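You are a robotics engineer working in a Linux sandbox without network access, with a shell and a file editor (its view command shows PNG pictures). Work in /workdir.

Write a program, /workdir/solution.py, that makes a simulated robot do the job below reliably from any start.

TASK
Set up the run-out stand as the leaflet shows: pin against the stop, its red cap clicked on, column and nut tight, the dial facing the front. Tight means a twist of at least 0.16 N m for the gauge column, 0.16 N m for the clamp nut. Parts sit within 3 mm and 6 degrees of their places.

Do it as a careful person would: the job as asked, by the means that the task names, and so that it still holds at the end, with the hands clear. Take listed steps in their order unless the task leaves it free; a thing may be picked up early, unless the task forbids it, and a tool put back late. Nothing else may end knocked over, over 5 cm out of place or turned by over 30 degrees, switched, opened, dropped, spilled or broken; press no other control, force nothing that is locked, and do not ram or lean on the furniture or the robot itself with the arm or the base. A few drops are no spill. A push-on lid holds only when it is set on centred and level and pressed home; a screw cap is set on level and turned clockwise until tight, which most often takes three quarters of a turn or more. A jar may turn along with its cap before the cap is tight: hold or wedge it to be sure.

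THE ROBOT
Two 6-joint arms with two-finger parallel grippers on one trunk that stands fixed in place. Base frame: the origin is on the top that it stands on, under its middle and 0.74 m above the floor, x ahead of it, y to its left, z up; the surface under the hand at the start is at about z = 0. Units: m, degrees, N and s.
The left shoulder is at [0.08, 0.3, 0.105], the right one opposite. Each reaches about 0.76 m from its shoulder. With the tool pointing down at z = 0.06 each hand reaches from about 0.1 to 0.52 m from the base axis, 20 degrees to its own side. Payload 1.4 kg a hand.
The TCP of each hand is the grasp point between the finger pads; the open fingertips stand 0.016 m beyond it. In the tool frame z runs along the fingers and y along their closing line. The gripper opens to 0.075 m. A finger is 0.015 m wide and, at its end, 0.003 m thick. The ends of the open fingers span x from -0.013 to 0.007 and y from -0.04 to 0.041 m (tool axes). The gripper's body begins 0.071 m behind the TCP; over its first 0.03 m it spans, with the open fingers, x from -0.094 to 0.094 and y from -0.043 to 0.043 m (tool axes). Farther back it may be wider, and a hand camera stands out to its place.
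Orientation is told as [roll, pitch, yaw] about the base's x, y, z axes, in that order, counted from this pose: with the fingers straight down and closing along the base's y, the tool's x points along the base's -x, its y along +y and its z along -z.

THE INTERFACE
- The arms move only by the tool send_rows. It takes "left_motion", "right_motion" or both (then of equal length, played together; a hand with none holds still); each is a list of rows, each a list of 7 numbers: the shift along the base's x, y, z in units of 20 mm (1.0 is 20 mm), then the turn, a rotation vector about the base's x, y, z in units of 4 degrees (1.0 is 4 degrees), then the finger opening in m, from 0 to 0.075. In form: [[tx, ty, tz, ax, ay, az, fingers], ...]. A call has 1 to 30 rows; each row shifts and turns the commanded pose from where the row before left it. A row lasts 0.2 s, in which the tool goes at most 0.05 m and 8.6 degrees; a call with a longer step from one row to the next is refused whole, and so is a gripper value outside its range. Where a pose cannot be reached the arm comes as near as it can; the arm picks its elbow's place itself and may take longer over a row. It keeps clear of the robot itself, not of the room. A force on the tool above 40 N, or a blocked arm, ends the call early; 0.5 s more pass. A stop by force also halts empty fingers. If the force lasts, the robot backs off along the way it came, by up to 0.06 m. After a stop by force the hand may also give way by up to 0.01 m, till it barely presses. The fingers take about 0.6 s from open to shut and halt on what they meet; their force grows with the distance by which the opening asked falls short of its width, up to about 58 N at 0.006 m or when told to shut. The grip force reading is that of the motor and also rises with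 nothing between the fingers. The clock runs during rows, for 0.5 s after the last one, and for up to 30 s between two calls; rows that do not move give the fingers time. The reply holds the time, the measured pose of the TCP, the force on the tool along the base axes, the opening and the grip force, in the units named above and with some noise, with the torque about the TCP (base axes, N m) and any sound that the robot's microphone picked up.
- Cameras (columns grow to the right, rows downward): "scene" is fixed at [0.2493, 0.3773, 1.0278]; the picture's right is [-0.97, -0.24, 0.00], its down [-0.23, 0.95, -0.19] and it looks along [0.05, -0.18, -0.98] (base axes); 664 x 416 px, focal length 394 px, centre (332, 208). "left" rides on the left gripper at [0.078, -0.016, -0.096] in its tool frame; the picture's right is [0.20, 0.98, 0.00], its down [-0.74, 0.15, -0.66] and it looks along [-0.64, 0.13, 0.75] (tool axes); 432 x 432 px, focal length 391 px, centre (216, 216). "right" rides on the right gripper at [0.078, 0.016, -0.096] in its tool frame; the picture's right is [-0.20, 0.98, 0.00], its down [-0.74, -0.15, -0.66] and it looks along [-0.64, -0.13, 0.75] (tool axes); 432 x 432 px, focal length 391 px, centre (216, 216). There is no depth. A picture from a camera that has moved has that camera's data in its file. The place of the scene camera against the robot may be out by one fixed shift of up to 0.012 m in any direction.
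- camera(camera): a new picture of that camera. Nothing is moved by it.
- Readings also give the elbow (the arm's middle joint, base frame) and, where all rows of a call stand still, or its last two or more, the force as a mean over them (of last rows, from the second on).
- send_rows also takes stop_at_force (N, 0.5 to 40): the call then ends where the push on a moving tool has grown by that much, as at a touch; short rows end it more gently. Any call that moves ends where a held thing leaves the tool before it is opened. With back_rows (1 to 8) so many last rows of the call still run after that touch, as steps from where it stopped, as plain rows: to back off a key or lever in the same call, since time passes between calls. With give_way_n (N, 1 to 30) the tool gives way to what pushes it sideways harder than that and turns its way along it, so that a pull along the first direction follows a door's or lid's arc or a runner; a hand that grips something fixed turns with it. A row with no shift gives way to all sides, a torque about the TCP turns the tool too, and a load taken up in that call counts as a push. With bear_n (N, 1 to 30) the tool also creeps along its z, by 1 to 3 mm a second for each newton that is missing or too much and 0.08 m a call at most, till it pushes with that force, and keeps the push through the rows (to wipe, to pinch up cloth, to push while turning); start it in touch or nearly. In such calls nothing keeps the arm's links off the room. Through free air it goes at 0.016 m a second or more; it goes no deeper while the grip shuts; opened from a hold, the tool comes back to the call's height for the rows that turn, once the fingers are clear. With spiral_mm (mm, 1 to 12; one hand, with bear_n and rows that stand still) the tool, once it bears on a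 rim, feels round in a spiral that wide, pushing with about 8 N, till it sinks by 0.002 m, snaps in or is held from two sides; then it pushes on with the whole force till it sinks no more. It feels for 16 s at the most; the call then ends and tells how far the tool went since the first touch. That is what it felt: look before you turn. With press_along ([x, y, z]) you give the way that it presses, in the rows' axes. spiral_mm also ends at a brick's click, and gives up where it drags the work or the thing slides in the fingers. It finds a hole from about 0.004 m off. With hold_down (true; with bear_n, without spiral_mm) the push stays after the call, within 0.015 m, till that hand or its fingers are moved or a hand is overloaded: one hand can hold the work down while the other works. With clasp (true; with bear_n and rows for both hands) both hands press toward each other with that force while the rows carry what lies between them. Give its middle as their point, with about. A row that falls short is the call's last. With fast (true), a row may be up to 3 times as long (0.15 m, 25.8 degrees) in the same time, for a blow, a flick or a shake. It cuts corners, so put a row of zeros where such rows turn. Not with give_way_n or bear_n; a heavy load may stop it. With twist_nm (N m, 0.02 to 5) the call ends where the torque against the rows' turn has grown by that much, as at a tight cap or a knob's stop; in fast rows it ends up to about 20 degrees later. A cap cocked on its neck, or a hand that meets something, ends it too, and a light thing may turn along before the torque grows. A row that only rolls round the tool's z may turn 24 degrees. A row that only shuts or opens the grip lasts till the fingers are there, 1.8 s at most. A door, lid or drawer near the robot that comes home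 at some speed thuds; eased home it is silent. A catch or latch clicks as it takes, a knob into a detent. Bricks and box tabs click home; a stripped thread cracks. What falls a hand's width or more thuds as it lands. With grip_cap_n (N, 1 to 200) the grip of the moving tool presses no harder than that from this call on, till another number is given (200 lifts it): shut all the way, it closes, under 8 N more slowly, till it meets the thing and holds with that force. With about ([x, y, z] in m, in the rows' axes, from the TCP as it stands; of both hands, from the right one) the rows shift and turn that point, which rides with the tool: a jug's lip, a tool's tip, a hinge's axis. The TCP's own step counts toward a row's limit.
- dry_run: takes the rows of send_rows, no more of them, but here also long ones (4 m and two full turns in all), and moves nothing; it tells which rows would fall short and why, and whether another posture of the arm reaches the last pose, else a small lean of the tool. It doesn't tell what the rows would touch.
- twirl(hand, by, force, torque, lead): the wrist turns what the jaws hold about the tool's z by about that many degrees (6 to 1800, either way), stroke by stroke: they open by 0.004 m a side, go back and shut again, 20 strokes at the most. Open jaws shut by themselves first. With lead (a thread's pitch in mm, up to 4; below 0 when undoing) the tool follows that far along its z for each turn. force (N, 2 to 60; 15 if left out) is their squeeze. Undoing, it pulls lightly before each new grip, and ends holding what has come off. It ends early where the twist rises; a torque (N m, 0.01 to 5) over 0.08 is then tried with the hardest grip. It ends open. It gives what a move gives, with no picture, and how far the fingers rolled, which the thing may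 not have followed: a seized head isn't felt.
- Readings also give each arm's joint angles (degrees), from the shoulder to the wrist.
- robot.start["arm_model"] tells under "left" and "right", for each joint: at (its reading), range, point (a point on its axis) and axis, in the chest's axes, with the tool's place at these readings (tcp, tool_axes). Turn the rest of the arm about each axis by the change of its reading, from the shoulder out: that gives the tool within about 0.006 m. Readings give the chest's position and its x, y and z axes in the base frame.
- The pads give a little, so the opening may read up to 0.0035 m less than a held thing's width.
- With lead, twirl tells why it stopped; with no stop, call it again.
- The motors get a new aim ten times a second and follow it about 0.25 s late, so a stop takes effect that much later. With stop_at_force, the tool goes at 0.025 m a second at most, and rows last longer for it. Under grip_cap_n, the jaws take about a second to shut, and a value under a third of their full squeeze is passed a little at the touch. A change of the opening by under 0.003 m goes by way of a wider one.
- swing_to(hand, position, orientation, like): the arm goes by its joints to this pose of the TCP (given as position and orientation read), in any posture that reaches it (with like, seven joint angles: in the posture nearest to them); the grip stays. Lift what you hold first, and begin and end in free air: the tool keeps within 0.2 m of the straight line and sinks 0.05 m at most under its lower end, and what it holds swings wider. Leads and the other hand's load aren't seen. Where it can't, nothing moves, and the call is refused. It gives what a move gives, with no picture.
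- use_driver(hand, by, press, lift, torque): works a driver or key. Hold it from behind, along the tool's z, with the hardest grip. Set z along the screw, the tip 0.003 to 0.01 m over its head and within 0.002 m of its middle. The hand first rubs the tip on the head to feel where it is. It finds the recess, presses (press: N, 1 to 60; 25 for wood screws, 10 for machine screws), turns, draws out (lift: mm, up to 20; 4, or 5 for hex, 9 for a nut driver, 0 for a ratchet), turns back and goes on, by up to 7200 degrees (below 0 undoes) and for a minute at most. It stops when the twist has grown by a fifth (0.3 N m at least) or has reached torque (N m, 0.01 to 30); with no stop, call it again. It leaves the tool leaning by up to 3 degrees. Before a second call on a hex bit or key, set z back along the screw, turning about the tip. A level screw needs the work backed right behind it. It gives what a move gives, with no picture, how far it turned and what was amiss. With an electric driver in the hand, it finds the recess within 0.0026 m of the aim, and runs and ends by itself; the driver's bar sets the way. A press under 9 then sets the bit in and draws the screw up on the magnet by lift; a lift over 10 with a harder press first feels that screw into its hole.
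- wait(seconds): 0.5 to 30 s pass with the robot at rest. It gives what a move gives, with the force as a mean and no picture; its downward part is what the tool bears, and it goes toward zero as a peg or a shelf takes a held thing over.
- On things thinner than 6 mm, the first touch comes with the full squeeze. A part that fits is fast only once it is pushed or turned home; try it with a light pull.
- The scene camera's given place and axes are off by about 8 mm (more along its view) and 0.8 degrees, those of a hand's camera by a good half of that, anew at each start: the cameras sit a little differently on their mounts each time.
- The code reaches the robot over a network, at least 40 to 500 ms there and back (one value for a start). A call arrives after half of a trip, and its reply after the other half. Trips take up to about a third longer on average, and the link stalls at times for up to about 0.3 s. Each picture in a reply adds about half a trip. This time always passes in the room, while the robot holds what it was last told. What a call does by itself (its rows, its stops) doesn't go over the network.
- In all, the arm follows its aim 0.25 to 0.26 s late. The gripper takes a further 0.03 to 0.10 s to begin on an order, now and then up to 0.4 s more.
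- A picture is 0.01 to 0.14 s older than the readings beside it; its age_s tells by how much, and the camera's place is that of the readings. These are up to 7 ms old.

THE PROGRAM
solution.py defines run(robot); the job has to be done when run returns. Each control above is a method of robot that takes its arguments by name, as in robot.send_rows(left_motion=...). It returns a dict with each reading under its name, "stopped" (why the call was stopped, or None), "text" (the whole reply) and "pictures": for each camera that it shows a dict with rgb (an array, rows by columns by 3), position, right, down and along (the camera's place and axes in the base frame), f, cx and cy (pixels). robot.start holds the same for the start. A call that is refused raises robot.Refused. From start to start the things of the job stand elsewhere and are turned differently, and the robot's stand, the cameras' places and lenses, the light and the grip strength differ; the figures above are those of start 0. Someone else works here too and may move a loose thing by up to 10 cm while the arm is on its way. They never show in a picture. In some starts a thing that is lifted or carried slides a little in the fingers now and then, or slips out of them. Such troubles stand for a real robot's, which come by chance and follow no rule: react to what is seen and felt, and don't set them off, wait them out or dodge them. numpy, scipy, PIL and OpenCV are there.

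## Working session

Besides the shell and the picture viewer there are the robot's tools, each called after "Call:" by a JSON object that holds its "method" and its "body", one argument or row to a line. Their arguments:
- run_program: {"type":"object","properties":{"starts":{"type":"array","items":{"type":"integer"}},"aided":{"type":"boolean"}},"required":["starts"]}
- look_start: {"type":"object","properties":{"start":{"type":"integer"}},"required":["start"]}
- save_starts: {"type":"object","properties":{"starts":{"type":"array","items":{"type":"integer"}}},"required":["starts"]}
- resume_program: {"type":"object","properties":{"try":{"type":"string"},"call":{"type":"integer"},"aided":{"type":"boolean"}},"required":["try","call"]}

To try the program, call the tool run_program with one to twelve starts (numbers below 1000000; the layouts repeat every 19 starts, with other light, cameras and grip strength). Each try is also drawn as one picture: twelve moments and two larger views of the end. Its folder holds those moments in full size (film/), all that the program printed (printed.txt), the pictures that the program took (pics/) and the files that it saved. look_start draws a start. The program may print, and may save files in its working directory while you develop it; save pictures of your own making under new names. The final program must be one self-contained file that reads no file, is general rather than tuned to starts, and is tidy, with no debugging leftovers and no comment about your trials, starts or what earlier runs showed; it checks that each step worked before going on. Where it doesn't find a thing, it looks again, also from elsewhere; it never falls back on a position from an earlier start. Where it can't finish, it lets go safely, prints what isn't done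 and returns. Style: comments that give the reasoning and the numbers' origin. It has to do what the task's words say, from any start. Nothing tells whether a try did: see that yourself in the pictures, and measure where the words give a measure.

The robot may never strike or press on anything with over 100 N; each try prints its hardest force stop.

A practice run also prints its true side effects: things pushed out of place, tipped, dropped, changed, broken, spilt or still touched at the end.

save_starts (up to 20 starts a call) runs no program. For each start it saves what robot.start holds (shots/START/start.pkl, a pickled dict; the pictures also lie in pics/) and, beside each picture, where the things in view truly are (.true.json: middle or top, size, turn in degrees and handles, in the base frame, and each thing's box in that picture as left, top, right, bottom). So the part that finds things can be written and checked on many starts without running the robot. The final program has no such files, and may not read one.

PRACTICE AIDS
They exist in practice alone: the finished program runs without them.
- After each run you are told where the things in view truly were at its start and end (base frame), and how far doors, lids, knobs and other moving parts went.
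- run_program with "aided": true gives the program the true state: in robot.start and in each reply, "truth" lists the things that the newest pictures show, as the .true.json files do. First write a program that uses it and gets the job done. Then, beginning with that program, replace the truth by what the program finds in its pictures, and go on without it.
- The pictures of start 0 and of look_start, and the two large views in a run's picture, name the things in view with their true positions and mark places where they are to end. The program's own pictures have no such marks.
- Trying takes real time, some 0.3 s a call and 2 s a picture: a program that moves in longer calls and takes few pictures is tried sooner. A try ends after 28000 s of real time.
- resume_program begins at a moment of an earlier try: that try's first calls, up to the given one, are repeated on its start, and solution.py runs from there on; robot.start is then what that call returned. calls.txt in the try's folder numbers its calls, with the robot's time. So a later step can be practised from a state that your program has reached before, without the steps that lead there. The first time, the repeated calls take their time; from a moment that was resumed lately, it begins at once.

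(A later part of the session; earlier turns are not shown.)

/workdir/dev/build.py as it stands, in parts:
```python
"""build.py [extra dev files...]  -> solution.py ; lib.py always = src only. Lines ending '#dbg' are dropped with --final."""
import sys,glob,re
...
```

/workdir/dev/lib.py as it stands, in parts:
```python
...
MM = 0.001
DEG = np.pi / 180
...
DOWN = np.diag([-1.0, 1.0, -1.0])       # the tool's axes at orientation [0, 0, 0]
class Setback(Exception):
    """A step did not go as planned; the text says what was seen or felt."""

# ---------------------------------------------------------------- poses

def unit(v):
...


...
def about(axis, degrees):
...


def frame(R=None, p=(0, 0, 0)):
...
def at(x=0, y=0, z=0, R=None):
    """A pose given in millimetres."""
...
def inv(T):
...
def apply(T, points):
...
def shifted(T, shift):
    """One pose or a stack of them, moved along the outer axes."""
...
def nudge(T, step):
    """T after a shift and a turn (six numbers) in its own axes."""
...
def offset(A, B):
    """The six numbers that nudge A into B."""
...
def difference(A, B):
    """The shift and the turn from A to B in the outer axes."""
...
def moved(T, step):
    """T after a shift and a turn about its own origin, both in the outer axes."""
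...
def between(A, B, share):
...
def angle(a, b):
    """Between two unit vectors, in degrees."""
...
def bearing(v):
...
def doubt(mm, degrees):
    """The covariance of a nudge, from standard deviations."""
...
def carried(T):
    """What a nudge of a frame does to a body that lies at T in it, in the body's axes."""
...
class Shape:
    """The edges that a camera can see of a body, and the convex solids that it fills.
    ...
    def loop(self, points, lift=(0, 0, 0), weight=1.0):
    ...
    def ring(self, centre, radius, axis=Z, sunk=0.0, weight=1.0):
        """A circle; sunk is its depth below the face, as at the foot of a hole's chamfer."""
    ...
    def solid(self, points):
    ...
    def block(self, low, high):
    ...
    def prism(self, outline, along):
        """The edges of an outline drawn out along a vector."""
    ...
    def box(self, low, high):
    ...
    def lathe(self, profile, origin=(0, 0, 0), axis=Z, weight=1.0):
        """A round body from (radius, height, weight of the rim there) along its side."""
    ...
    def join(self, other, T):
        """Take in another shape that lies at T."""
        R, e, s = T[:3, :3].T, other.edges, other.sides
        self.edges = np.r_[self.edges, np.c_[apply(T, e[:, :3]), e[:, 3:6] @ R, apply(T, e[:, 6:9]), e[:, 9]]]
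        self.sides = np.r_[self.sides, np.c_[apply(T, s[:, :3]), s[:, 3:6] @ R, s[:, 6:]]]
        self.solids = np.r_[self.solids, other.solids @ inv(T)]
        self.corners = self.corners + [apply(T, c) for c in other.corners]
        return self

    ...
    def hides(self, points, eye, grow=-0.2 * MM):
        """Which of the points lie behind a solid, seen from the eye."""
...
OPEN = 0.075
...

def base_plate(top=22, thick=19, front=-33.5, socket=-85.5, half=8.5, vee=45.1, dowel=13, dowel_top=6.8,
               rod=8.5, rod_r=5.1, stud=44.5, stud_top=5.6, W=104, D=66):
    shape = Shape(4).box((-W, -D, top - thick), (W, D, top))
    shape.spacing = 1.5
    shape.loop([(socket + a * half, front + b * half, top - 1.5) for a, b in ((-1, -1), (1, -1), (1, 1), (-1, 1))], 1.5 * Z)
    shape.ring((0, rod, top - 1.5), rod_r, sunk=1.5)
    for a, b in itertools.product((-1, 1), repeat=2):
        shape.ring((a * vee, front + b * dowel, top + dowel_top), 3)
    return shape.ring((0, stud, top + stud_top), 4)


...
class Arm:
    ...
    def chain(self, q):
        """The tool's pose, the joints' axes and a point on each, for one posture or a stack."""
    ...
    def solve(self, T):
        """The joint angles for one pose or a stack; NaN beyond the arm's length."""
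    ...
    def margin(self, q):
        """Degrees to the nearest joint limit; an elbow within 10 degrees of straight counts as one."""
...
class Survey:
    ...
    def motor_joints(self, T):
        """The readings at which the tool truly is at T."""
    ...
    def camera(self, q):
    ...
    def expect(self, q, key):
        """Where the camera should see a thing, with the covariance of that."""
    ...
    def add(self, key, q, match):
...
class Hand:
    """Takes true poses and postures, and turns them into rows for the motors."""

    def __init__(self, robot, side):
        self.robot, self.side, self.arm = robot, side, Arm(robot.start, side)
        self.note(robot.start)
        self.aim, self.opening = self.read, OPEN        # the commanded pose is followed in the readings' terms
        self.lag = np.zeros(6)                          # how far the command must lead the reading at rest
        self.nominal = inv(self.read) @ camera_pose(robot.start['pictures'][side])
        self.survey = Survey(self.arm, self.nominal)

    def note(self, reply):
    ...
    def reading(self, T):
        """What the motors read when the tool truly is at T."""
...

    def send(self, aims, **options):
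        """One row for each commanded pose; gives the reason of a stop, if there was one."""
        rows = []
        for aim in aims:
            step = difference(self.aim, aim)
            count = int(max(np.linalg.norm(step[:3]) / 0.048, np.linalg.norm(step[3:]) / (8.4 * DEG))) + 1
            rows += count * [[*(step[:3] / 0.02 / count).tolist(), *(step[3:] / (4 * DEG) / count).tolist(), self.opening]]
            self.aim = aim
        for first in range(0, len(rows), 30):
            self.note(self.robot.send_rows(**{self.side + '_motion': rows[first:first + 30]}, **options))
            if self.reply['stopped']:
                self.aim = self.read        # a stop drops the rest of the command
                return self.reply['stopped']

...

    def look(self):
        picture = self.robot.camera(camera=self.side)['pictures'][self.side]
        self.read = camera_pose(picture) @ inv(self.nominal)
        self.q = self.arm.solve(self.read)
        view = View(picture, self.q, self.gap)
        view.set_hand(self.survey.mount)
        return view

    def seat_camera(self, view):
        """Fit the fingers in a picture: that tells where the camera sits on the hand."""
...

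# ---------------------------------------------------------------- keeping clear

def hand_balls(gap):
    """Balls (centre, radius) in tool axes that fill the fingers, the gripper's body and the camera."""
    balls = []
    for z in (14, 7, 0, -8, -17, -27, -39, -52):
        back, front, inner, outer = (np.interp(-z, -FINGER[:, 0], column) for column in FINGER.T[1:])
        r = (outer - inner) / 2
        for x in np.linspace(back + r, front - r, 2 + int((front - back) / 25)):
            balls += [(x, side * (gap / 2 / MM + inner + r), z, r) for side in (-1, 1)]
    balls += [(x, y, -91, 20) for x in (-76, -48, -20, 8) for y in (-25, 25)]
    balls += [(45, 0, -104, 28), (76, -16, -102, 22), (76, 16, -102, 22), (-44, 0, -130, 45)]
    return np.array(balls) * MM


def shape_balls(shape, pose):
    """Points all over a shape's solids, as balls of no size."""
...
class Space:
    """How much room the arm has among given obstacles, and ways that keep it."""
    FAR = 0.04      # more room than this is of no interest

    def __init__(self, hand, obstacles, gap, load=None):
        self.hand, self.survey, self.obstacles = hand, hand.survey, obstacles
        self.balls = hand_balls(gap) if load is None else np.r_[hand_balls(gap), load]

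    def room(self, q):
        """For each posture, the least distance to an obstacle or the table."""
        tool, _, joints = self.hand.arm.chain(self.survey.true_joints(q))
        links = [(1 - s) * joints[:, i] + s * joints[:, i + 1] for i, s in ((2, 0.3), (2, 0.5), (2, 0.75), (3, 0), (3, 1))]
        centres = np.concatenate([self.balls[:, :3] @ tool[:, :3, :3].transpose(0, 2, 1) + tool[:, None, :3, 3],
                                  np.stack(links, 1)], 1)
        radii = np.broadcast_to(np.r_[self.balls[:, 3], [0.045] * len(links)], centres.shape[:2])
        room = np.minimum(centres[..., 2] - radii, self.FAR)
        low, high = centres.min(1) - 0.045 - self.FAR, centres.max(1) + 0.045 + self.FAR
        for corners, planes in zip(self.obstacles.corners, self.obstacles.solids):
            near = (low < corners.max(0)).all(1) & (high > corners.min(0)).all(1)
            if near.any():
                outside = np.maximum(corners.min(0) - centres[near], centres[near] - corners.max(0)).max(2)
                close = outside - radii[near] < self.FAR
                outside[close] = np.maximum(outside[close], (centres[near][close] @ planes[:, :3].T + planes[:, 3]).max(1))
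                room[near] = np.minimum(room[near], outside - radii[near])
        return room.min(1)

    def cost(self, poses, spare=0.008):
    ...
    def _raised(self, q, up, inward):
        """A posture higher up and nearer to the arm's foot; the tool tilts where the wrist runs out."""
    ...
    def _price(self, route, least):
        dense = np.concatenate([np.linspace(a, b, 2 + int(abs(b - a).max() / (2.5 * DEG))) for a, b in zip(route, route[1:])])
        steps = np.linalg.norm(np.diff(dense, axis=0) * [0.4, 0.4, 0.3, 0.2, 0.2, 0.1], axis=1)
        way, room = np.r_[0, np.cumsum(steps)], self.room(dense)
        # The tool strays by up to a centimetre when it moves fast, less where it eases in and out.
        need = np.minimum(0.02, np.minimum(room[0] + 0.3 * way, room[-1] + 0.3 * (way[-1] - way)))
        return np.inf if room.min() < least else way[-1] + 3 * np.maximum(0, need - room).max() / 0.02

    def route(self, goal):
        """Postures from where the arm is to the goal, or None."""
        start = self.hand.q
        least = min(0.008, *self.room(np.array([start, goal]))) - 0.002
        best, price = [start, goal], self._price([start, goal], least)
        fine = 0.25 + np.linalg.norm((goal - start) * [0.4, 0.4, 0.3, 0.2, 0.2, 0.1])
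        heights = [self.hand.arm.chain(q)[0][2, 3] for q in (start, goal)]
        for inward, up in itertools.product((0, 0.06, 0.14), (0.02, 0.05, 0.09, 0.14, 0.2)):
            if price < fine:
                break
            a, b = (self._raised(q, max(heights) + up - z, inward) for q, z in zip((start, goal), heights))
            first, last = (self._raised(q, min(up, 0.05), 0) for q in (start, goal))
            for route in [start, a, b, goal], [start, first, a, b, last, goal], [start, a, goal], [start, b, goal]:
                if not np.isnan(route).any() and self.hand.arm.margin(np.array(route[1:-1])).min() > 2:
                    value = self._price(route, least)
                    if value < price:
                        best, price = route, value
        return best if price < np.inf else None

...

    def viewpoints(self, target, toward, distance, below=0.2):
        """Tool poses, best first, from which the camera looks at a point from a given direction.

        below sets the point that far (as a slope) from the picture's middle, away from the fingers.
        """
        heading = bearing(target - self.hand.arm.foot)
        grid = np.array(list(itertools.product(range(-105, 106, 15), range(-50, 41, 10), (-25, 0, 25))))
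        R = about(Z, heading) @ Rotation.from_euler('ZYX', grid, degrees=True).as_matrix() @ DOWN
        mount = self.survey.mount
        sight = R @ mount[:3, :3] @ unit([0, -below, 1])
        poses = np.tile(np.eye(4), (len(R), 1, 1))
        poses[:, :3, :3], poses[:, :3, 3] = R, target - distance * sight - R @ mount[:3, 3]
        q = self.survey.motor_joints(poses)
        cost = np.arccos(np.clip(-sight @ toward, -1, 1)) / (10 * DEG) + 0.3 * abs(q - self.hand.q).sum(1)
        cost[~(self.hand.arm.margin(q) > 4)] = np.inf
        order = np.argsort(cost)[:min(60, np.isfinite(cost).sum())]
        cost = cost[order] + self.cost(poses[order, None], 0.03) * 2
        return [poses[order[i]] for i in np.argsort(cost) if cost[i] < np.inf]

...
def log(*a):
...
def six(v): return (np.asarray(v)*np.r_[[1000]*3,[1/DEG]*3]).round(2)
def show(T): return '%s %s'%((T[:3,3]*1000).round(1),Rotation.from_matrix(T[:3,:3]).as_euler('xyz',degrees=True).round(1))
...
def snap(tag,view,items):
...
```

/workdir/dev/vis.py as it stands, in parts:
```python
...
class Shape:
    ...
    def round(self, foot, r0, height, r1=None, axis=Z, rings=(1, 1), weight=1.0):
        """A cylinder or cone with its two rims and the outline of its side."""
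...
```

View /workdir/tmp/a.png

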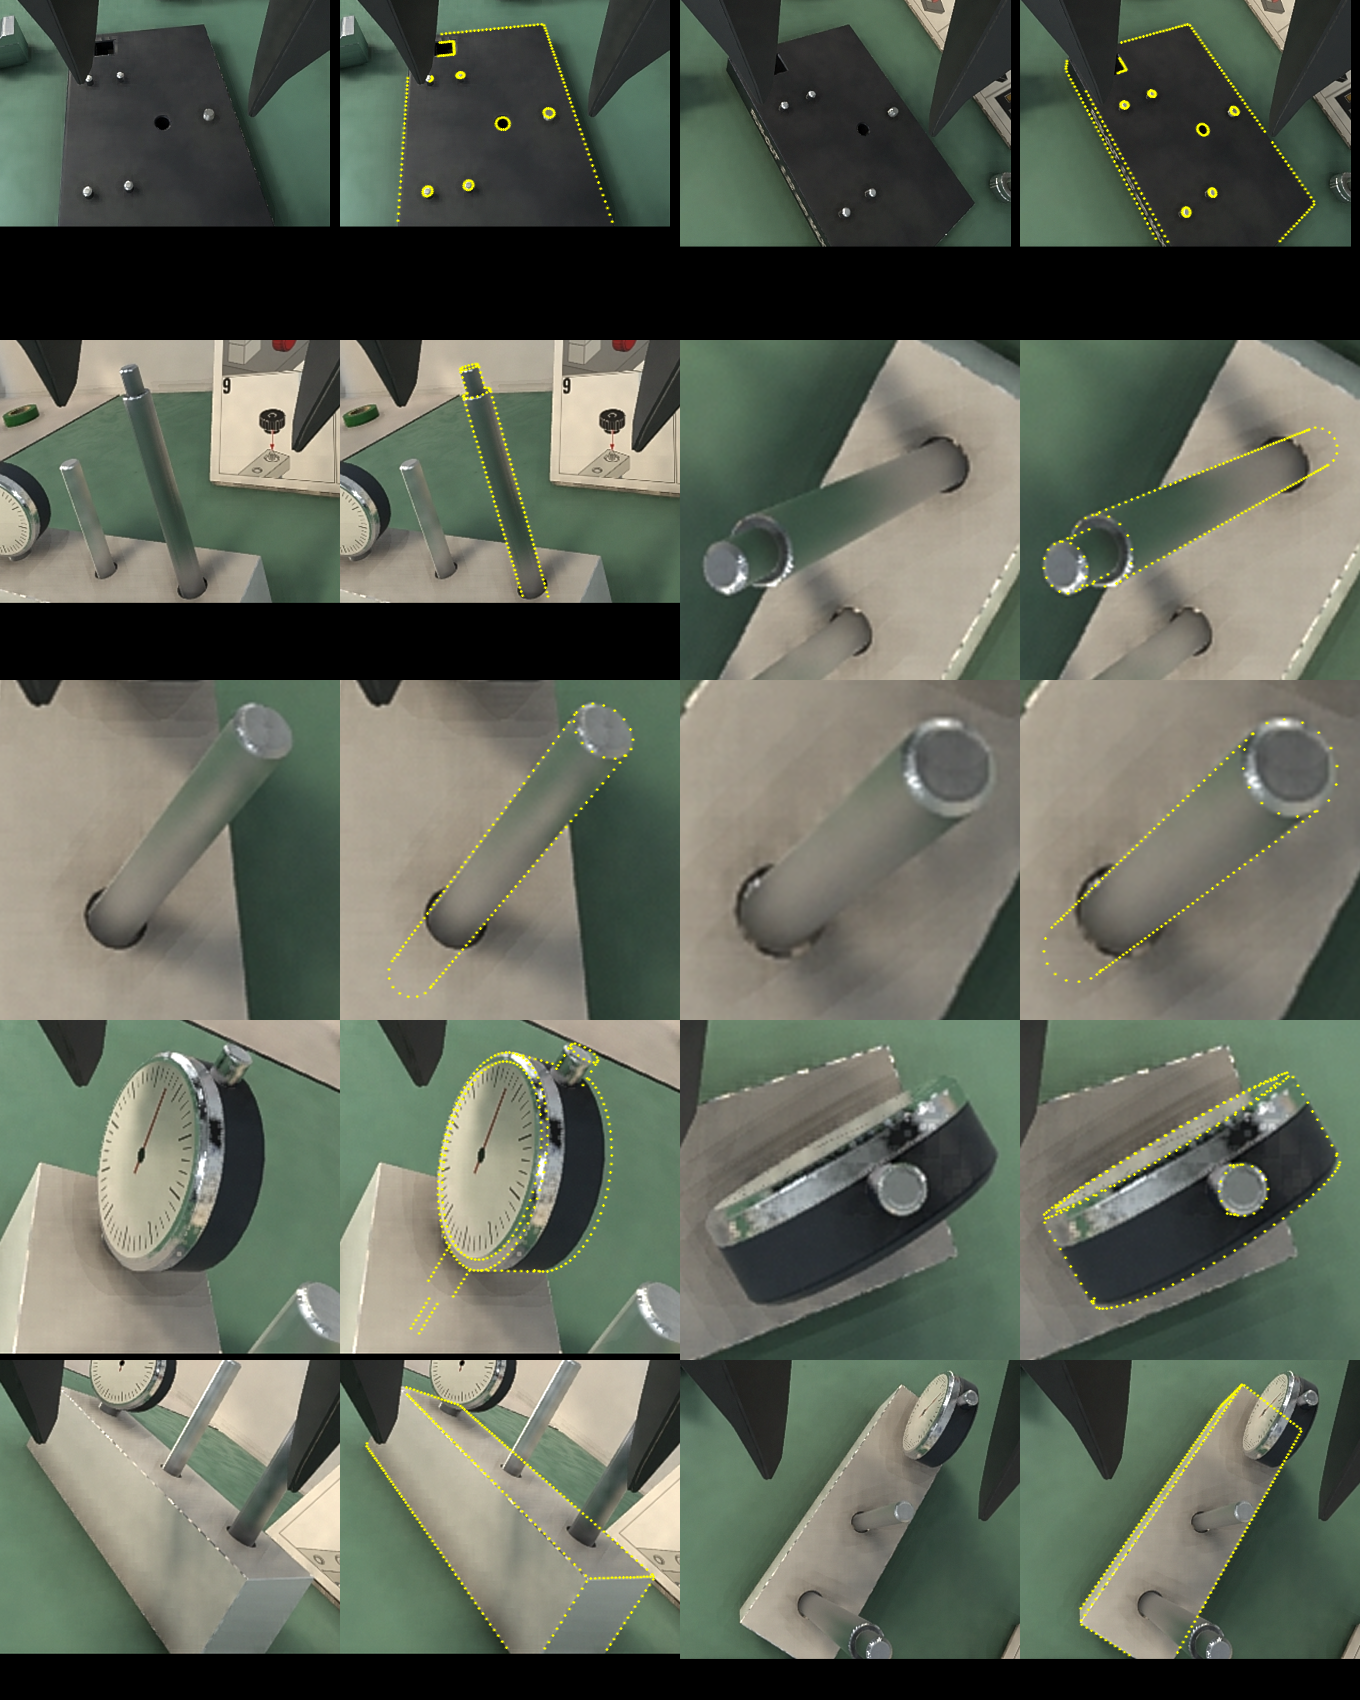

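```bash
cd /workdir
python3 - <<'E'
p='/workdir/src/b_parts.py';s=open(p).read()
s=s[:s.index('def base_plate')]+'''# The sizes of the parts were measured in close-ups of the hand cameras. Each part's frame lies in the middle
# of its foot. On the plate, x runs from the stop to the cap and y from the front to the back.
PLATE_TOP, PIN_LINE, SOCKET, DOWELS, ROD_HOLE, STUD = 22.0, -33.5, -85.2, 45.1, 8.5, 44.5


def base_plate():
    shape = Shape(4).box((-103.9, -65.8, 2.6), (103.9, 65.8, PLATE_TOP))
    shape.spacing = 1.5
    # What shows of a hole in the black plate is the foot of its 1.5 mm chamfer.
    shape.loop([(SOCKET + 8.5 * a, PIN_LINE + 8.5 * b, PLATE_TOP - 1.5) for a, b in ((-1, -1), (1, -1), (1, 1), (-1, 1))], 1.5 * Z)
    shape.ring((0, ROD_HOLE, PLATE_TOP - 1.5), 5.2, sunk=1.5)
    pegs = [(a * DOWELS, PIN_LINE + 13 * b, 3, 6.6) for a in (-1, 1) for b in (-1, 1)] + [(0, STUD, 4, 5.5)]
    for x, y, radius, height in pegs:
        shape.ring((x, y, PLATE_TOP + height), radius).block((x - 2, y - 2, PLATE_TOP), (x + 2, y + 2, PLATE_TOP + 6))
    return shape


def vee_block():
    outline = (-22, 0), (22, 0), (22, 40), (12, 40), (0, 28), (-12, 40), (-22, 40)
    shape = Shape().prism([(-13, y, z) for y, z in outline], 26 * X).block((-13, -22, 0), (13, 22, 28))
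    for side in (-1, 1):
        shape.solid([(x, side * y, z) for x in (-13, 13) for y, z in ((0, 28), (22, 28), (22, 40), (12, 40))])
    return shape


def end_stop():
    return Shape().box((-8, -8, 0), (8, 8, 61.4))


def test_pin():
    return Shape(2.5).lathe([(6, 0.4, 1), (6, 137.8, 1), (4, 137.8, 0), (4, 149.5, 1)])


def red_cap():
    return Shape().lathe([(18, 0, 1), (18, 13.1, 0.5), (15.3, 16.6, 0.5)])


def gauge_column():
    return Shape().lathe([(13.9, 0, 1), (13.7, 15, 1), (8, 15, 0.5), (8, 81.6, 1), (3.8, 81.6, 0), (3.8, 88.6, 0.5)])


def height_sleeve():
    return Shape().lathe([(12, 0, 1), (12, 50.7, 1)]).ring((0, 0, 50.2), 8.4, sunk=0.6)


def guide_rod():
    return Shape(2).lathe([(5, 0.5, 1), (5, 93.5, 1)])


def gauge_arm():
    shape = Shape(2.5).box((-15, -54, 0), (15, 54, 15.9))
    shape.spacing = 1.5
    for y, radius in ((38, 8.3), (2, 5.3), (-40, 4.2)):
        shape.ring((0, y, 14.9), radius, sunk=1).ring((0, y, 15.9), radius + 1, weight=0.5)
    return shape


def clamp_nut():
    return Shape().lathe([(8.5, 0, 1), (8.5, 9.5, 0), (15.8, 9.5, 1), (15.8, 20.3, 1)]).ring((0, 0, 20.3), 4.5, weight=0.5)


def dial_gauge(mid=73, r=28, front=-10, bezel=-3, body=26.5, back=9.5, face=25.2, stem=4, tip=20, knob=4, h=109):
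    shape = Shape(2).lathe([(r, front, 0.5), (r, bezel, 1), (body, bezel, 0), (body, back, 1)], (0, 0, mid), Y).ring((0, front, mid), face, Y)
    return shape.lathe([(1.5, 0, 0), (1.5, tip, 0), (stem, tip, 0), (stem, mid - r, 0)]).lathe([(knob, mid + r, 0), (knob, h, 1)])


def gauge_holder():
    return Shape(3).box((-88, -27, 0), (88, 27, 46))


def leaflet():
    shape = Shape(6).prism([(-210, -96, 0), (-210, 96, 0), (-210, 39, 265)], 420 * X)
    return shape.solid([(x, y, z) for x in (-210, 210) for y, z in ((-96, 0), (96, 0), (39, 265))])


# pose: of the tool in the part's frame; width: of the part between the pads; cost: how much it is disliked.
Grip = namedtuple('Grip', 'pose width cost')


def grips(point, width, tilts, best, heading=0, deep=0, cost=0.0):
    """Grips that bring the pads, deep mm beyond the TCP, to a point of the part.

    The fingers lean by each tilt toward the heading; the camera then is under them.
    """
    return [Grip(at(*point, about(Z, heading) @ about(Y, -tilt) @ DOWN) @ at(0, 0, -deep), width * MM,
                 cost + abs(tilt - best) / 25) for tilt in tilts]


class Kind:
    """One kind of thing, and how it is handled."""

    def __init__(self, name, shape, folds=1, grips=(), depth=0, way=Z, sunk=0):
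        self.name, self.shape, self.grips = name, shape, grips
        self.turns = np.array([frame(about(Z, 360 * i / folds)) for i in range(folds)])     # that leave it the same
        self.depth, self.way = depth * MM, way      # how far it slides home, and from which side of the plate
        self.sunk = sunk * MM                       # how deep it stands in the holder
        corners = np.concatenate(shape.corners)
        self.middle = (corners.min(0) + corners.max(0)) / 2


ROUND, STEEP = 24, range(-10, 51, 10)
PLATE = Kind('base plate', base_plate())
HOLDER = Kind('holder', gauge_holder(), 2)
LEAFLET = Kind('leaflet', leaflet())
VEE = Kind('vee block', vee_block(), 2, grips((0, 0, 26), 44, STEEP, 5) + grips((0, 0, 22), 26, STEEP, 5, 90, cost=0.5), 9)
STOP = Kind('end stop', end_stop(), 4, grips((0, 0, 46), 16, STEEP, 10), 14)
PIN = Kind('test pin', test_pin(), ROUND, [g for z in (80, 90) for g in grips((0, 0, z), 12, range(35, 76, 5), 60)], 7, sunk=38)
CAP = Kind('red cap', red_cap(), ROUND, grips((0, 0, 11), 36, range(20, 41, 5), 35, deep=9), 12, X)
COLUMN = Kind('gauge column', gauge_column(), ROUND, grips((0, 0, 62), 16, STEEP, 0), 7)
SLEEVE = Kind('height sleeve', height_sleeve(), ROUND, grips((0, 0, 36), 24, STEEP, 10) + grips((0, 0, 26), 24, STEEP, 10, cost=0.5), 74)
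ROD = Kind('guide rod', guide_rod(), ROUND, [g for z in (70, 80) for g in grips((0, 0, z), 10, STEEP, 20)], 14, sunk=28)
ARM = Kind('gauge arm', gauge_arm(), 1, [g for h in (90, -90) for g in grips((0, -3, 11), 30, range(-10, 31, 10), 0, h, 8)], 23)
NUT = Kind('clamp nut', clamp_nut(), ROUND, grips((0, 0, 15), 32, range(0, 41, 10), 0, deep=5), 7)
DIAL = Kind('dial gauge', dial_gauge(), 1, grips((0, -2, 73), 56, range(0, 61, 10), 30, 90), 40, sunk=40)

# The leaflet's steps, with each part's place on the plate. A 12 mm pin lies 6 * sqrt(2) above the root of a vee.
LYING, PIN_HEIGHT = about(Y, 90), PLATE_TOP + 28 + 8.5
STEPS = [(VEE, at(-DOWELS, PIN_LINE, PLATE_TOP)),
         (VEE, at(DOWELS, PIN_LINE, PLATE_TOP)),
         (STOP, at(SOCKET, PIN_LINE, PLATE_TOP - 14)),
         (PIN, at(SOCKET + 8, PIN_LINE, PIN_HEIGHT, LYING)),
         (CAP, at(SOCKET + 8 + 138, PIN_LINE, PIN_HEIGHT, LYING)),
         (COLUMN, at(0, STUD, PLATE_TOP)),
         (SLEEVE, at(0, STUD, PLATE_TOP + 16)),
         (ROD, at(0, ROD_HOLE, PLATE_TOP - 14)),
         (ARM, at(0, STUD - 38, PLATE_TOP + 67)),
         (NUT, at(0, STUD, PLATE_TOP + 83)),
         (DIAL, at(0, PIN_LINE, PIN_HEIGHT + 6))]
'''
open(p,'w').write(s)

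p='/workdir/src/a_geometry.py';s=open(p).read()
s=s.replace('''        self.solids = np.r_[self.solids, other.solids @ inv(T)]
''','''        return self.fill(other, T)

    def fill(self, other, T):
        """Take in only the solids of another shape."""
        self.solids = np.r_[self.solids, other.solids @ inv(T)]
''')
open(p,'w').write(s)

p='/workdir/src/e_hand.py';s=open(p).read()
a=s.index('    def send(self');b=s.index('    def look(self)')
s=s[:a]+'''    def _rows(self, aims):
        rows = []
        for before, aim in zip([self.aim, *aims], aims):
            step = difference(before, aim)
            count = int(max(np.linalg.norm(step[:3]) / 0.048, np.linalg.norm(step[3:]) / (8.4 * DEG))) + 1
            rows += count * [[*(step[:3] / 0.02 / count).tolist(), *(step[3:] / (4 * DEG) / count).tolist(), self.opening]]
        return rows

    def send(self, aims, **options):
        """One row for each commanded pose; gives the reason if they did not all run."""
        rows, self.aim = self._rows(aims), aims[-1]
        for first in range(0, len(rows), 30):
            self.note(self.robot.send_rows(**{self.side + '_motion': rows[first:first + 30]}, **options))
            if set(self.reply) - set(self.robot.start) - {'left_mean force', 'right_mean force'}: log('   KEYS', self.reply['text'][-400:])  #dbg
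            short = [key for key in self.reply if key.startswith(self.side + ' hand')]
            if self.reply['stopped'] or short:
                self.aim, self.lag = self.read, np.zeros(6)       # the robot drops the rest of the command
                log('   STOP', self.reply['stopped'], short)  #dbg
                return self.reply['stopped'] or short[0]

    def must(self, aims, **options):
        stopped = self.send(aims, **options)
        if stopped:
            raise Setback('the arm did not get through: ' + stopped)

    def grip(self, opening, **options):
        self.opening = float(np.clip(opening, 0, OPEN))
        self.send([self.aim] * 2, **options)

    def paced(self, postures, speed):
        """Poses along straight lines in joint space that ease in and out; speed is in metres a row."""
        fine = np.concatenate([np.linspace(a, b, 40) for a, b in zip(postures, postures[1:])])
        poses = self.arm.chain(fine)[0]
        swing = np.linalg.norm(np.diff(poses[:, :3, :3], axis=0), axis=(1, 2)) / 2 ** 0.5
        way = np.r_[0, np.cumsum(np.maximum(np.linalg.norm(np.diff(poses[:, :3, 3], axis=0), axis=1), 0.27 * swing))]
        marks = [0.0]
        while marks[-1] < way[-1]:
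            marks.append(marks[-1] + min(speed, 0.004 + 0.45 * min(1.6 * marks[-1], way[-1] - marks[-1])))
        return self.arm.chain(np.stack([np.interp(marks[1:] or marks, way, joint) for joint in fine.T], 1))[0]

    def allowed(self, aims):
        """Whether the robot, which keeps clear of itself, would go all this way."""
        aims = aims[::-1 - len(aims) // 28][::-1]
        rows = [[*(s[:3] / 0.02).tolist(), *(s[3:] / (4 * DEG)).tolist(), self.opening]
                for s in map(difference, [self.aim, *aims], aims)]
        try:
            return 'short' not in self.robot.dry_run(**{self.side + '_motion': rows})['text']
        except self.robot.Refused:
            return False

    def line(self, T, step=0.008, **options):
        """Straight to a true pose, in rows of that length at the most."""
        goal = moved(self.reading(T), self.lag)
        way = difference(self.aim, goal)
        count = int(max(np.linalg.norm(way[:3]), 0.2 * np.linalg.norm(way[3:])) / step) + 1
        self.must([moved(self.aim, way * (i + 1) / count) for i in range(count)], **options)

    def settle(self, T, point=(0, 0, 0), within=0.0004, tries=7):
        """Come to rest at T: the joints stick and sag, so the command is led on by what the readings miss.

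        The miss is judged at a point given in tool axes.
        """
        want = self.reading(T)
        self.line(T)
        for _ in range(tries):
            miss = difference(self.read, want)
            log('     settle', six(miss), six(self.lag))  #dbg
            if np.linalg.norm(apply(self.read, point) - apply(want, point)) < within and np.linalg.norm(miss[3:]) < 0.4 * DEG:
                break
            self.lag = np.clip(self.lag + 0.5 * miss, -self.MOST_LAG, self.MOST_LAG)
            self.must([moved(want, self.lag + 0.3 * miss)])

'''+s[b:]
s=s.replace('''rows for the motors."""
''','''rows for the motors."""
    MOST_LAG = np.r_[[8 * MM] * 3, [2.5 * DEG] * 3]     # more than this is not friction but an obstacle
''')
a=s.index('    def route(self, goal)');b=s.index('    def viewpoints')
s=s[:a]+'''    def routes(self, goal):
        """Lists of postures from where the arm is to the goal, the easy ones first."""
        start = self.hand.q
        least = min(0.008, *self.room(np.array([start, goal]))) - 0.002
        fine = 0.25 + np.linalg.norm((goal - start) * self.TRAVEL)
        heights = [self.hand.arm.chain(q)[0][2, 3] for q in (start, goal)]
        options, poor = [[start, goal]], []
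        for inward, up in itertools.product((0, 0.06, 0.14), (0.02, 0.05, 0.09, 0.14, 0.2)):
            a, b = (self._raised(q, max(heights) + up - z, inward) for q, z in zip((start, goal), heights))
            first, last = (self._raised(q, min(up, 0.05), 0) for q in (start, goal))
            options += [start, a, goal], [start, b, goal], [start, a, b, goal], [start, first, a, b, last, goal]
        for route in options:
            if not np.isnan(route).any():
                price = self._price(route, least)
                if price < fine:
                    yield route
                elif price < np.inf:
                    poor.append((price, route))
        for _, route in sorted(poor, key=lambda entry: entry[0]):
            yield route

    def go(self, T, speed=0.035):
        """Go to a true pose by a free way; False if there is none."""
        goal = self.survey.motor_joints(T)
        if self.hand.arm.margin(goal) > 1:
            for route in itertools.islice(self.routes(goal), 5):
                aims = self.hand.paced(route, speed)
                if self.hand.allowed(aims):
                    self.hand.lag = np.zeros(6)
                    self.hand.must(aims)
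                    return True
                log('   route refused')  #dbg
        log('   no route')  #dbg
        return False

'''+s[b:]
s=s.replace("np.diff(dense, axis=0) * [0.4, 0.4, 0.3, 0.2, 0.2, 0.1]","np.diff(dense, axis=0) * self.TRAVEL")
s=s.replace("    FAR = 0.04      # more room than this is of no interest\n","    FAR = 0.04                                  # more room than this is of no interest\n    TRAVEL = [0.4, 0.4, 0.3, 0.2, 0.2, 0.1]     # how far each joint moves the hand, in metres a radian\n")
s=s.replace('''        return room.min(1)
''','''        # The camera on its stalk can also meet the upper arm.
        upper, eye = unit(joints[:, 2] - joints[:, 1]), tool[:, :3, 3] + tool[:, :3, :3] @ self.survey.mount[:3, 3] - joints[:, 1]
        along = np.clip((eye * upper).sum(1, keepdims=True), 0, self.hand.arm.links[0])
        return np.minimum(room.min(1), np.linalg.norm(eye - along * upper, axis=1) - 0.065)
''')
s=s.replace('''# ---------------------------------------------------------------- keeping clear
''','''# ---------------------------------------------------------------- keeping clear

def robot_body(hands, idle):
    """The camera mast at the origin, the feet of both arms, and the arm that does not work."""
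    body = Shape().lathe([(55, 0, 0), (55, 60, 0), (25, 120, 0), (25, 900, 0)])
    for hand in hands:
        body.fill(Shape().block((-45, -105, 0), (45, 105, 25)).lathe([(60, 0, 0), (60, 140, 0)]), frame(p=hand.arm.foot))
    tool, _, joints = idle.arm.chain(idle.q)
    cube = np.array(list(itertools.product((-45, 45), repeat=3)))
    for a, b in zip(joints[1:4] / MM, joints[2:5] / MM):
        body.block(np.minimum(a, b) - 40, np.maximum(a, b) + 40)
    return body.fill(Shape().block((-95, -60, -170), (100, 60, 16)), tool)

''').replace('''    cube = np.array(list(itertools.product((-45, 45), repeat=3)))
''','')
open(p,'w').write(s)
E
cat > src/f_bench.py <<'E'


# ---------------------------------------------------------------- what is known to be where

class Thing:
    """Loose, it has a key in the survey; fitted, a seat on the plate; in the hand, neither."""

    def __init__(self, kind):
        self.kind, self.key, self.seat = kind, None, None


class Bench:
    """The map of the table, as one hand sees it."""
    GOOD = 0.45         # the share of a thing's edge that must be found to believe in it

    def __init__(self, hand, body):
        self.hand, self.survey, self.body = hand, hand.survey, body
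        self.things, self.plate = [], Thing(PLATE)
        self.held, self.hold = None, None       # the thing in the hand, and its pose in the tool's frame
        self.keys = itertools.count()

    def pose(self, thing):
        return self.survey.poses[thing.key] if thing.seat is None else self.pose(self.plate) @ thing.seat

    def enter(self, thing, pose, covariance):
        """Put a thing on the map, or anew after it may have moved."""
        thing.key, thing.seat = next(self.keys), None
        self.survey.place(thing.key, pose, covariance)
        if thing not in self.things:
            self.things.append(thing)
        return thing

    def fitted(self):
        return [thing for thing in self.things if thing.seat is not None]

    def stand(self, but=None):
        """The plate and all that sits on it, as one shape."""
        shape = Shape().join(PLATE.shape, np.eye(4))
        for thing in self.fitted():
            if thing is not but:
                shape.join(thing.kind.shape, thing.seat)
        return shape

    def solids(self, but=(), seen_from=np.eye(4)):
        shape = Shape()
        for thing in self.things:
            if thing not in but and thing is not self.held:
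                shape.fill(thing.kind.shape, inv(seen_from) @ self.pose(thing))
        return shape

    def screens(self, view, but):
        """All that may hide something in a picture, in the camera's frame."""
        shape = self.solids(but, self.survey.camera(view.q))
        if self.held and self.held not in but:
            shape.fill(self.held.kind.shape, inv(self.survey.mount) @ self.hold)
        return shape

    def space(self, gap=None, but=()):
        load = shape_balls(self.held.kind.shape, self.hold) if self.held else None
        gap = max(self.hand.gap, self.hand.opening) if gap is None else gap
        return Space(self.hand, self.solids(but).fill(self.body, np.eye(4)), gap, load)

    def sight(self, view, thing):
        """Look for a loose thing, or the whole stand, where the map has it; a good match refines the map."""
        whole = thing is self.plate
        shape = self.stand() if whole else thing.kind.shape
        expected, covariance = self.survey.expect(view.q, thing.key)
        match = view.match(shape, expected, covariance, self.screens(view, [thing] + (self.fitted() if whole else [])))
        if match: log('  sight', thing.kind.name, 'score %.2f len %d' % (match.score, match.length), six(offset(expected, match.pose)), snap(thing.kind.name, view, [(shape, match.pose)]))  #dbg
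        if match and match.score > self.GOOD:
            self.survey.add(thing.key, view.q, match)
            return match

    def inspect(self, target, heading, slant, distance):
        """A picture of a point, from a heading (0 is the arm's side) and a slant from the vertical."""
        toward = about(Z, bearing(self.hand.arm.foot - target) + heading) @ about(Y, slant) @ Z
        space = self.space()
        if any(space.go(T) for T in space.viewpoints(target, toward, distance)[:3]):
            return self.hand.look()
E
cat > src/h_fitter.py <<'E'


# ---------------------------------------------------------------- picking up and fitting

# grip: how it is held; pick, place: the turns of the part under which it is taken and set down.
Plan = namedtuple('Plan', 'cost grip pick place')
BACK = at(0, 0, -45)        # from here the camera sees a part just beyond the fingertips


class Fitter:
    """Takes a part from where it is to its place."""
    PLAY = 0.02             # how much wider than a part the fingers come to it
    HOVER = 0.014           # the gap at which a part is first held over its place

    def __init__(self, bench):
        self.bench, self.hand, self.survey = bench, bench.hand, bench.survey

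    def _ease(self, space, paths, target):
        """The cost of each path of tool poses; the last pose is the one to look from."""
        cost = space.cost(paths)
        for i in np.flatnonzero(np.isfinite(cost)):
            q = self.survey.motor_joints(paths[i, 0])
            hidden = space.obstacles.hides(target[None], (paths[i, -1] @ self.survey.mount)[:3, 3])[0]
            cost[i] += 0.3 * abs(q[4:]).sum() + 1.5 * hidden
        return cost

    def plans(self, thing, goal, way):
        """The ways to take a thing to a pose that it enters against a direction, best first."""
        kind, pose, plans = thing.kind, self.bench.pose(thing), []
        for width in {grip.width for grip in kind.grips}:
            taking, setting = (self.bench.space(width + play, [thing]) for play in (self.PLAY, self.PLAY / 2))
            for grip in kind.grips:
                if grip.width != width:
                    continue
                T = pose @ kind.turns @ grip.pose
                lifted = shifted(T, (kind.sunk + 0.015) * Z)
                pick = self._ease(taking, np.stack([T, lifted, T @ between(np.eye(4), BACK, 0.5), T @ BACK], 1), (pose @ grip.pose)[:3, 3])
                T = goal @ kind.turns @ grip.pose
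                halfway, hover = (shifted(T, share * (kind.depth + self.HOVER) * way) for share in (0.5, 1))
                place = self._ease(setting, np.stack([T, halfway, T @ between(np.eye(4), BACK, 0.5), T @ BACK, hover], 1),
                                   goal[:3, 3] + (kind.depth + 0.004) * way)
                plans += [Plan(grip.cost + pick[i] + place.min(), grip, kind.turns[i], kind.turns[place.argmin()])
                          for i in np.argsort(pick)[:2]]
        return sorted((plan for plan in plans if plan.cost < np.inf), key=lambda plan: plan.cost)

    def pick(self, thing, plans):
        """Take a thing up by the first plan that the arm can get to; gives that plan."""
        bench, hand = self.bench, self.hand
        for plan in plans[:6]:
            hand.opening = min(OPEN, plan.grip.width + self.PLAY)
            if bench.space().go(bench.pose(thing) @ plan.pick @ plan.grip.pose @ BACK):
                break
        else:
            raise Setback('the arm cannot get at the ' + thing.kind.name)
        log(' pick', thing.kind.name, 'cost %.2f' % plan.cost, show(plan.grip.pose), (hand.q / DEG).round())  #dbg
        for _ in range(3):
            view = hand.look()
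            match = bench.sight(view, thing)
            if not match:
                raise Missing('the %s is not where it was' % thing.kind.name)
            pose = self.survey.camera(view.q) @ match.pose @ plan.pick
            T = pose @ plan.grip.pose
            if np.linalg.norm((T @ BACK)[:3, 3] - hand.tool[:3, 3]) < 0.008:
                break
            hand.line(T @ BACK)
        hand.line(T @ at(0, 0, -5))
        hand.settle(T, within=0.0007)
        hold = inv(hand.tool) @ pose
        hand.grip(0)
        log('  gripped', hand.gap, hand.reply[hand.side + '_grip_force'], six(offset(inv(plan.grip.pose), hold)))  #dbg
        if not -0.005 < hand.gap - plan.grip.width < 0.002:
            hand.grip(plan.grip.width + self.PLAY)
            hand.line(T @ BACK)
            raise Missing('the fingers shut to %.0f mm on the %s' % (hand.gap / MM, thing.kind.name))
        # The pads centre the part and square it up, but leave it as it was in their own plane.
        slid = offset(np.eye(4), hold @ plan.grip.pose) * [1, 0, 1, 0, 1, 0]
        bench.held, bench.hold = thing, nudge(np.eye(4), slid) @ inv(plan.grip.pose)
        self.grip_score = None
        hand.line(shifted(T, (thing.kind.sunk + 0.015) * Z), 0.006)
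        self.check_hold(hand.look())
        return plan

    def check_hold(self, view):
        """See how the part lies in the fingers now; it may have slid between the pads."""
        bench = self.bench
        kind, to_part = bench.held.kind, carried(bench.hold)
        expected, screens = inv(self.survey.mount) @ bench.hold, bench.screens(view, [bench.held])
        match = view.match(kind.shape, expected, to_part @ doubt([1, 0.4, 1], [0.7, 1.5, 0.7]) @ to_part.T, screens)
        if match: log('  hold', 'score %.2f len %d' % (match.score, match.length), six(offset(np.eye(4), self.survey.mount @ match.pose @ inv(bench.hold))), self.hand.gap, snap('hold', view, [(kind.shape, match.pose)]))  #dbg
        if match and match.score > 0.3:
            bench.hold = self.survey.mount @ match.pose

    def plate_here(self, view):
        """The plate's pose as this very picture has it, so that what is left of the arm's errors cancels."""
        bench = self.bench
        expected, covariance = self.survey.expect(view.q, bench.plate.key)
        match = view.match(bench.stand(), expected, 2 * covariance + doubt([0.7, 0.7, 0.3], 0.1), bench.screens(view, [bench.plate] + bench.fitted()))
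        if match: log('  plate', 'score %.2f len %d' % (match.score, match.length), six(offset(expected, match.pose)), snap('plate', view, [(bench.stand(), match.pose)] + ([(bench.held.kind.shape, inv(self.survey.mount) @ bench.hold)] if bench.held else [])))  #dbg
        return self.survey.camera(view.q) @ (match.pose if match and match.score > 0.3 else expected)

    def line_up(self, seat):
        """Bring the held part to just before its place; gives the tool's pose at home and the way out."""
        bench, hand, kind = self.bench, self.hand, self.bench.held.kind
        plate = bench.pose(bench.plate)
        way = plate[:3, :3] @ kind.way
        if not bench.space().go(shifted(plate @ seat @ inv(bench.hold), (kind.depth + self.HOVER) * way), 0.025):
            raise Setback('the arm cannot bring the %s to its place' % kind.name)
        for _ in range(5):
            view = hand.look()
            self.check_hold(view)
            plate = self.plate_here(view)
            home = plate @ seat @ inv(bench.hold)
            near = shifted(home, (kind.depth + 0.004) * way)
            miss = difference(hand.tool @ bench.hold, near @ bench.hold)
            log('  miss', six(miss))  #dbg
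            hand.settle(near, bench.hold[:3, 3])
            if np.linalg.norm(miss[:3]) < 0.0012:
                break
        return home, way

    def slide(self, home, way, press=0.004):
        """Let the part go in, by short steps; gives the distance by which it stays short of home."""
        hand, depth = self.hand, self.bench.held.kind.depth
        tip = self.bench.hold[:3, 3]
        level = short = (apply(hand.tool, tip) - apply(home, tip)) @ way
        while level > -press and short - level < press + 0.003:
            level = max(-press, level - (0.002 if short > depth - 0.005 else 0.005))
            want = shifted(home, level * way)
            hand.line(want, 0.003)
            miss = apply(want, tip) - apply(hand.tool, tip)
            short = level - miss @ way
            log('     slide level %.1f short %.1f' % (level / MM, short / MM), ((miss - way * (miss @ way)) / MM).round(1), six(difference(hand.tool, want))[3:], hand.force, hand.reply[hand.side + '_moment'])  #dbg
            if short > depth - 0.001:       # still free, so a miss to the side is the arm's own
                hand.lag[:3] += 0.6 * (miss - way * (miss @ way))
        return short

    def release(self, width):
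        """Take the push off, open, and draw back; gives the part's pose as it was let go."""
        bench, hand = self.bench, self.hand
        T = hand.tool
        hand.line(T)
        pose = T @ bench.hold
        hand.grip(width + self.PLAY / 2)
        bench.held = None
        hand.line(T @ BACK, 0.006)
        return pose

    def check_seat(self, thing, seat):
        bench, view = self.bench, self.hand.look()
        thing.seat = seat
        plate = inv(self.survey.camera(view.q)) @ self.plate_here(view)
        match = view.match(thing.kind.shape, plate @ seat, doubt([1, 1, 3], 1.5), bench.screens(view, [thing]))
        if match: log('  seat', 'score %.2f len %d' % (match.score, match.length), six(offset(plate @ seat, match.pose)), snap('seat', view, [(thing.kind.shape, match.pose)]))  #dbg

    def fit(self, thing, seat):
        plate = self.bench.pose(self.bench.plate)
        plan = self.pick(thing, self.plans(thing, plate @ seat, plate[:3, :3] @ thing.kind.way))
        home, way = self.line_up(seat @ plan.place)
        short = self.slide(home, way)
        self.release(plan.grip.width)
        self.check_seat(thing, seat)
E
python3 - <<'E'
p='/workdir/src/a_geometry.py';s=open(p).read()
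s=s.replace('''# ---------------------------------------------------------------- poses''','''class Missing(Setback):
    """A part is not where the map has it."""


# ---------------------------------------------------------------- poses''')
open(p,'w').write(s)
E
cat > dev/seed.py <<'E'
KINDS={'stand base':PLATE,'vee block':VEE,'end stop':STOP,'stepped test pin':PIN,'guide rod':ROD,'height sleeve':SLEEVE,'gauge arm':ARM,'dial gauge':DIAL,'turning cap':CAP,'gauge column':COLUMN,'clamp nut':NUT,'gauge holder':HOLDER,'leaflet':LEAFLET}
def truth_list(t): return t['things'] if isinstance(t,dict) else t
def truth_pose(t): return frame(about(Z,t['yaw']),[*t['centre'][:2],t['foot_top_z'][0]])
def seeded(robot):
    T=truth_list(robot.start['truth']);hands=[Hand(robot,s) for s in('left','right')]
    TB=truth_pose([t for t in T if t['name']=='stand base'][0])
    h,idle=hands if TB[1,3]>0 else hands[::-1]
    for k in hands:
        k.must(k.paced([k.q,np.clip(k.arm.solve(shifted(k.read,0.05*Z)),k.arm.limits[:,0]+.05,k.arm.limits[:,1]-.05),np.r_[k.q[0],np.radians([-25,95,85,0,0])]],0.03))
    b=Bench(h,robot_body(hands,idle));b.enter(b.plate,TB,doubt([15,15,0.5],[0.2,0.2,3]))
    def seed(T,fix):
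        for t in T:
            k=KINDS.get(t['name'])
            if k and k is not PLATE:
                loose=k in(PIN,ROD,DIAL)
                b.enter(Thing(k),fix@truth_pose(t),doubt([4,4,0.5],[1.5,1.5,3] if loose else [.2,.2,3]))
    seed(T,np.eye(4))
    b.inspect(b.pose([t for t in b.things if t.kind is VEE][0])[:3,3],0,30,0.25)
    for g in (0.075,0.045,0.02):
        h.grip(g);log('seat',h.seat_camera(h.look()),six(offset(h.nominal,h.survey.mount)))
    h.opening=OPEN
    for az,el,d,pt in [(0,35,.26,(0,0)),(70,35,.22,(0,0)),(60,55,.16,(0,20)),(0,10,.2,(0,0)),(0,60,.18,(0,-33)),(-60,55,.16,(0,20)),(-90,35,.2,(0,0))]:
        v=b.inspect(apply(b.pose(b.plate),np.r_[pt,22]*MM),az,el,d)
        if v: b.sight(v,b.plate)
    log('errors',h.survey.errors/DEG)
    b.things=[b.plate];b.fix=b.pose(b.plate)@inv(TB);b.fix=frame(about(Z,bearing(b.fix[:3,0])));b.fix[:2,3]=(b.pose(b.plate)[:3,3]-b.fix[:3,:3]@TB[:3,3])[:2]
    seed(T,b.fix)
    return b
def reseed(b,thing):
    T=[t for t in truth_list(b.hand.robot.camera(camera='scene')['truth'])+truth_list(b.hand.robot.camera(camera=b.hand.side)['truth']) if KINDS.get(t['name']) is thing.kind]
    if T:
        t=min(T,key=lambda t:np.linalg.norm((b.fix@truth_pose(t))[:3,3]-b.pose(thing)[:3,3]));log('reseed',t)
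        b.enter(thing,b.fix@truth_pose(t),doubt([4,4,0.5],[.2,.2,3]))
def true_seat(b,kind):
    T=truth_list(b.hand.robot.camera(camera='scene')['truth'])+truth_list(b.hand.robot.camera(camera=b.hand.side)['truth'])
    B=[t for t in T if t['name']=='stand base']
    for t in {str(t['centre']):t for t in T if KINDS.get(t['name']) is kind}.values():
        if B: log('  TRUE',t['name'],(apply(inv(truth_pose(B[0])),t['centre'])*1000).round(),t['yaw']-B[0]['yaw'],t['tilt'],t['foot_top_z'],t['size'],'base',B[0]['centre'],B[0]['yaw'])
E
cat > dev/x3.py <<'E'
def run(robot):
    b=seeded(robot);f=Fitter(b)
    for kind,seat in STEPS[:5]:
        thing=[t for t in b.things if t.kind is kind and t.seat is None][0]
        for _ in range(2):
            try: f.fit(thing,seat);true_seat(b,kind);break
            except Missing as e: log('MISSING',e);reseed(b,thing)
E
python3 dev/build.py dev/seed.py dev/x3.py; cd dev; cat > t10.py <<'E'
from lib import *
import pickle,json,glob,time
exec(open('/workdir/dev/seed.py').read())
class R: pass
for s in range(19):
    r=R();r.start=pickle.load(open(f'/workdir/shots/{s}/start.pkl','rb'));T={}
    for f in glob.glob(f'/workdir/shots/{s}/pics/*true.json'):
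        for t in json.load(open(f))['things']: T[t['name']+str(t['centre'])]=t
    hands=[Hand(r,x) for x in('left','right')];h,idle=hands if s not in(10,14,15) else hands[::-1]
    idle.q=np.r_[idle.q[0],np.radians([-25,95,85,0,0])]
    b=Bench(h,robot_body(hands,idle))
    for t in T.values():
        k=KINDS.get(t['name'])
        if k: b.enter(b.plate if k is PLATE else Thing(k),truth_pose(t),doubt(1,1))
    f=Fitter(b);out=[];t0=time.time()
    for kind,seat in STEPS:
        th=[t for t in b.things if t.kind is kind and t.seat is None]
        if not th: out.append('   -    ');continue
        P=b.pose(b.plate);pl=f.plans(th[0],P@seat,P[:3,:3]@kind.way);th[0].seat=seat
        out.append('%4.1f/%3d'%(pl[0].cost,angle(-Z,pl[0].grip.pose[:3,2])) if pl else '  NONE  ')
    print('%2d'%s,*out,round(time.time()-t0,1))
E
python3 t10.py
```

```text
 0  0.7/  0  0.7/  0  0.6/ 10  4.9/ 75   NONE    0.4/  0  0.1/ 10  0.5/ 29  2.9/  0  2.6/ 10  0.2/ 29 1.7
 1  1.2/ 19  0.8/  0  0.5/ 10  5.4/ 75  4.4/ 35  0.1/  0  0.0/ 10  0.5/ 29  2.6/  0  2.7/ 10  1.6/ 50 1.6
 2  0.7/  0  0.8/  0  0.6/ 10  5.1/ 75   NONE      -      0.0/ 10  0.5/ 29   NONE    2.6/ 10  1.1/ 50 1.3
 3  0.7/ 10  0.9/  0  0.4/ 10  6.0/ 75  5.4/ 40  0.4/ 10  0.1/ 10  0.1/ 19  2.6/  0  2.6/ 10  0.2/ 29 1.8
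 4  0.7/  0  1.2/  0  0.4/ 10  5.2/ 75  4.5/ 35  0.5/ 10  0.0/ 10  0.1/ 19  2.8/  0  2.7/ 10  0.4/ 29 1.7
 5  0.6/  0  0.6/  0  0.9/ 10  5.4/ 75  4.8/ 40  0.4/  0  0.0/ 10  0.6/ 29  2.6/  0  2.7/ 10  1.7/ 50 2.3
 6  0.7/  0  0.7/  0    -      5.5/ 75  4.4/ 35  0.5/ 10  0.0/ 10  0.2/ 19  3.6/ 10  3.0/ 10  1.0/ 40 1.9
 7  0.8/  0  0.8/  0  0.6/ 10  5.1/ 75  4.5/ 35  0.5/ 10  0.6/ 19  0.2/ 19   NONE    3.4/ 10  1.2/ 40 2.4
 8  0.5/  0  0.7/  0  0.5/ 19   NONE    6.4/ 40  0.1/  0  0.1/ 10  0.3/ 19  2.6/  0  2.9/ 10   NONE   2.1
 9  0.5/  0  1.0/  0  0.4/ 10  5.4/ 75  4.8/ 35  0.0/  0  0.0/ 10  0.1/ 19  2.5/  0  2.7/ 10  0.4/ 29 2.3
10  0.8/  0   NONE    0.6/ 10  5.0/ 75  5.1/ 40  0.8/ 19  1.2/ 40  0.0/ 19  3.4/ 10  3.5/ 19  0.2/ 29 1.4
11  0.6/  0  0.8/  0  0.6/ 10  5.1/ 75   NONE    0.1/  0  0.0/ 10  0.0/ 19  4.3/  0  2.6/ 10  1.3/ 40 1.6
12  0.9/  0  0.8/  0  0.5/ 10  5.1/ 75   NONE    0.5/ 10  0.0/ 10  0.0/ 19   NONE    2.6/ 10  0.0/ 29 1.8
13  2.0/ 19  0.8/  0  0.6/ 10  5.4/ 75  4.9/ 35  0.5/  0  0.0/ 10    -       NONE    2.6/ 10  1.8/ 50 1.4
14  1.3/  0  0.5/ 10  0.7/ 10  5.5/ 75   NONE    0.9/ 19  0.4/ 19  0.3/ 19  3.1/  0  2.9/ 10  0.9/ 19 1.6
15  0.7/  0  0.6/  0  0.5/ 10  5.0/ 75   NONE    0.8/ 19  0.9/ 29  0.2/ 19  3.5/ 10  3.1/ 10  0.3/ 29 1.4
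16  0.6/  0  0.9/ 10  0.4/ 10  5.5/ 75  5.2/ 40  0.5/ 10  0.0/ 10  0.2/ 19  2.4/  0  2.7/ 10  1.2/ 40 1.6
17  0.8/  0  1.0/  0  1.0/ 19  5.4/ 75  4.4/ 29  0.8/ 19  0.3/ 10  0.5/ 29  3.5/ 10  3.1/ 10  0.7/ 40 1.4
18  0.6/  0  0.8/  0  2.2/ 29   NONE    4.8/ 35  0.4/  0  1.4/ 29  0.7/ 29   NONE    3.0/ 10  2.0/ 50 1.5
```

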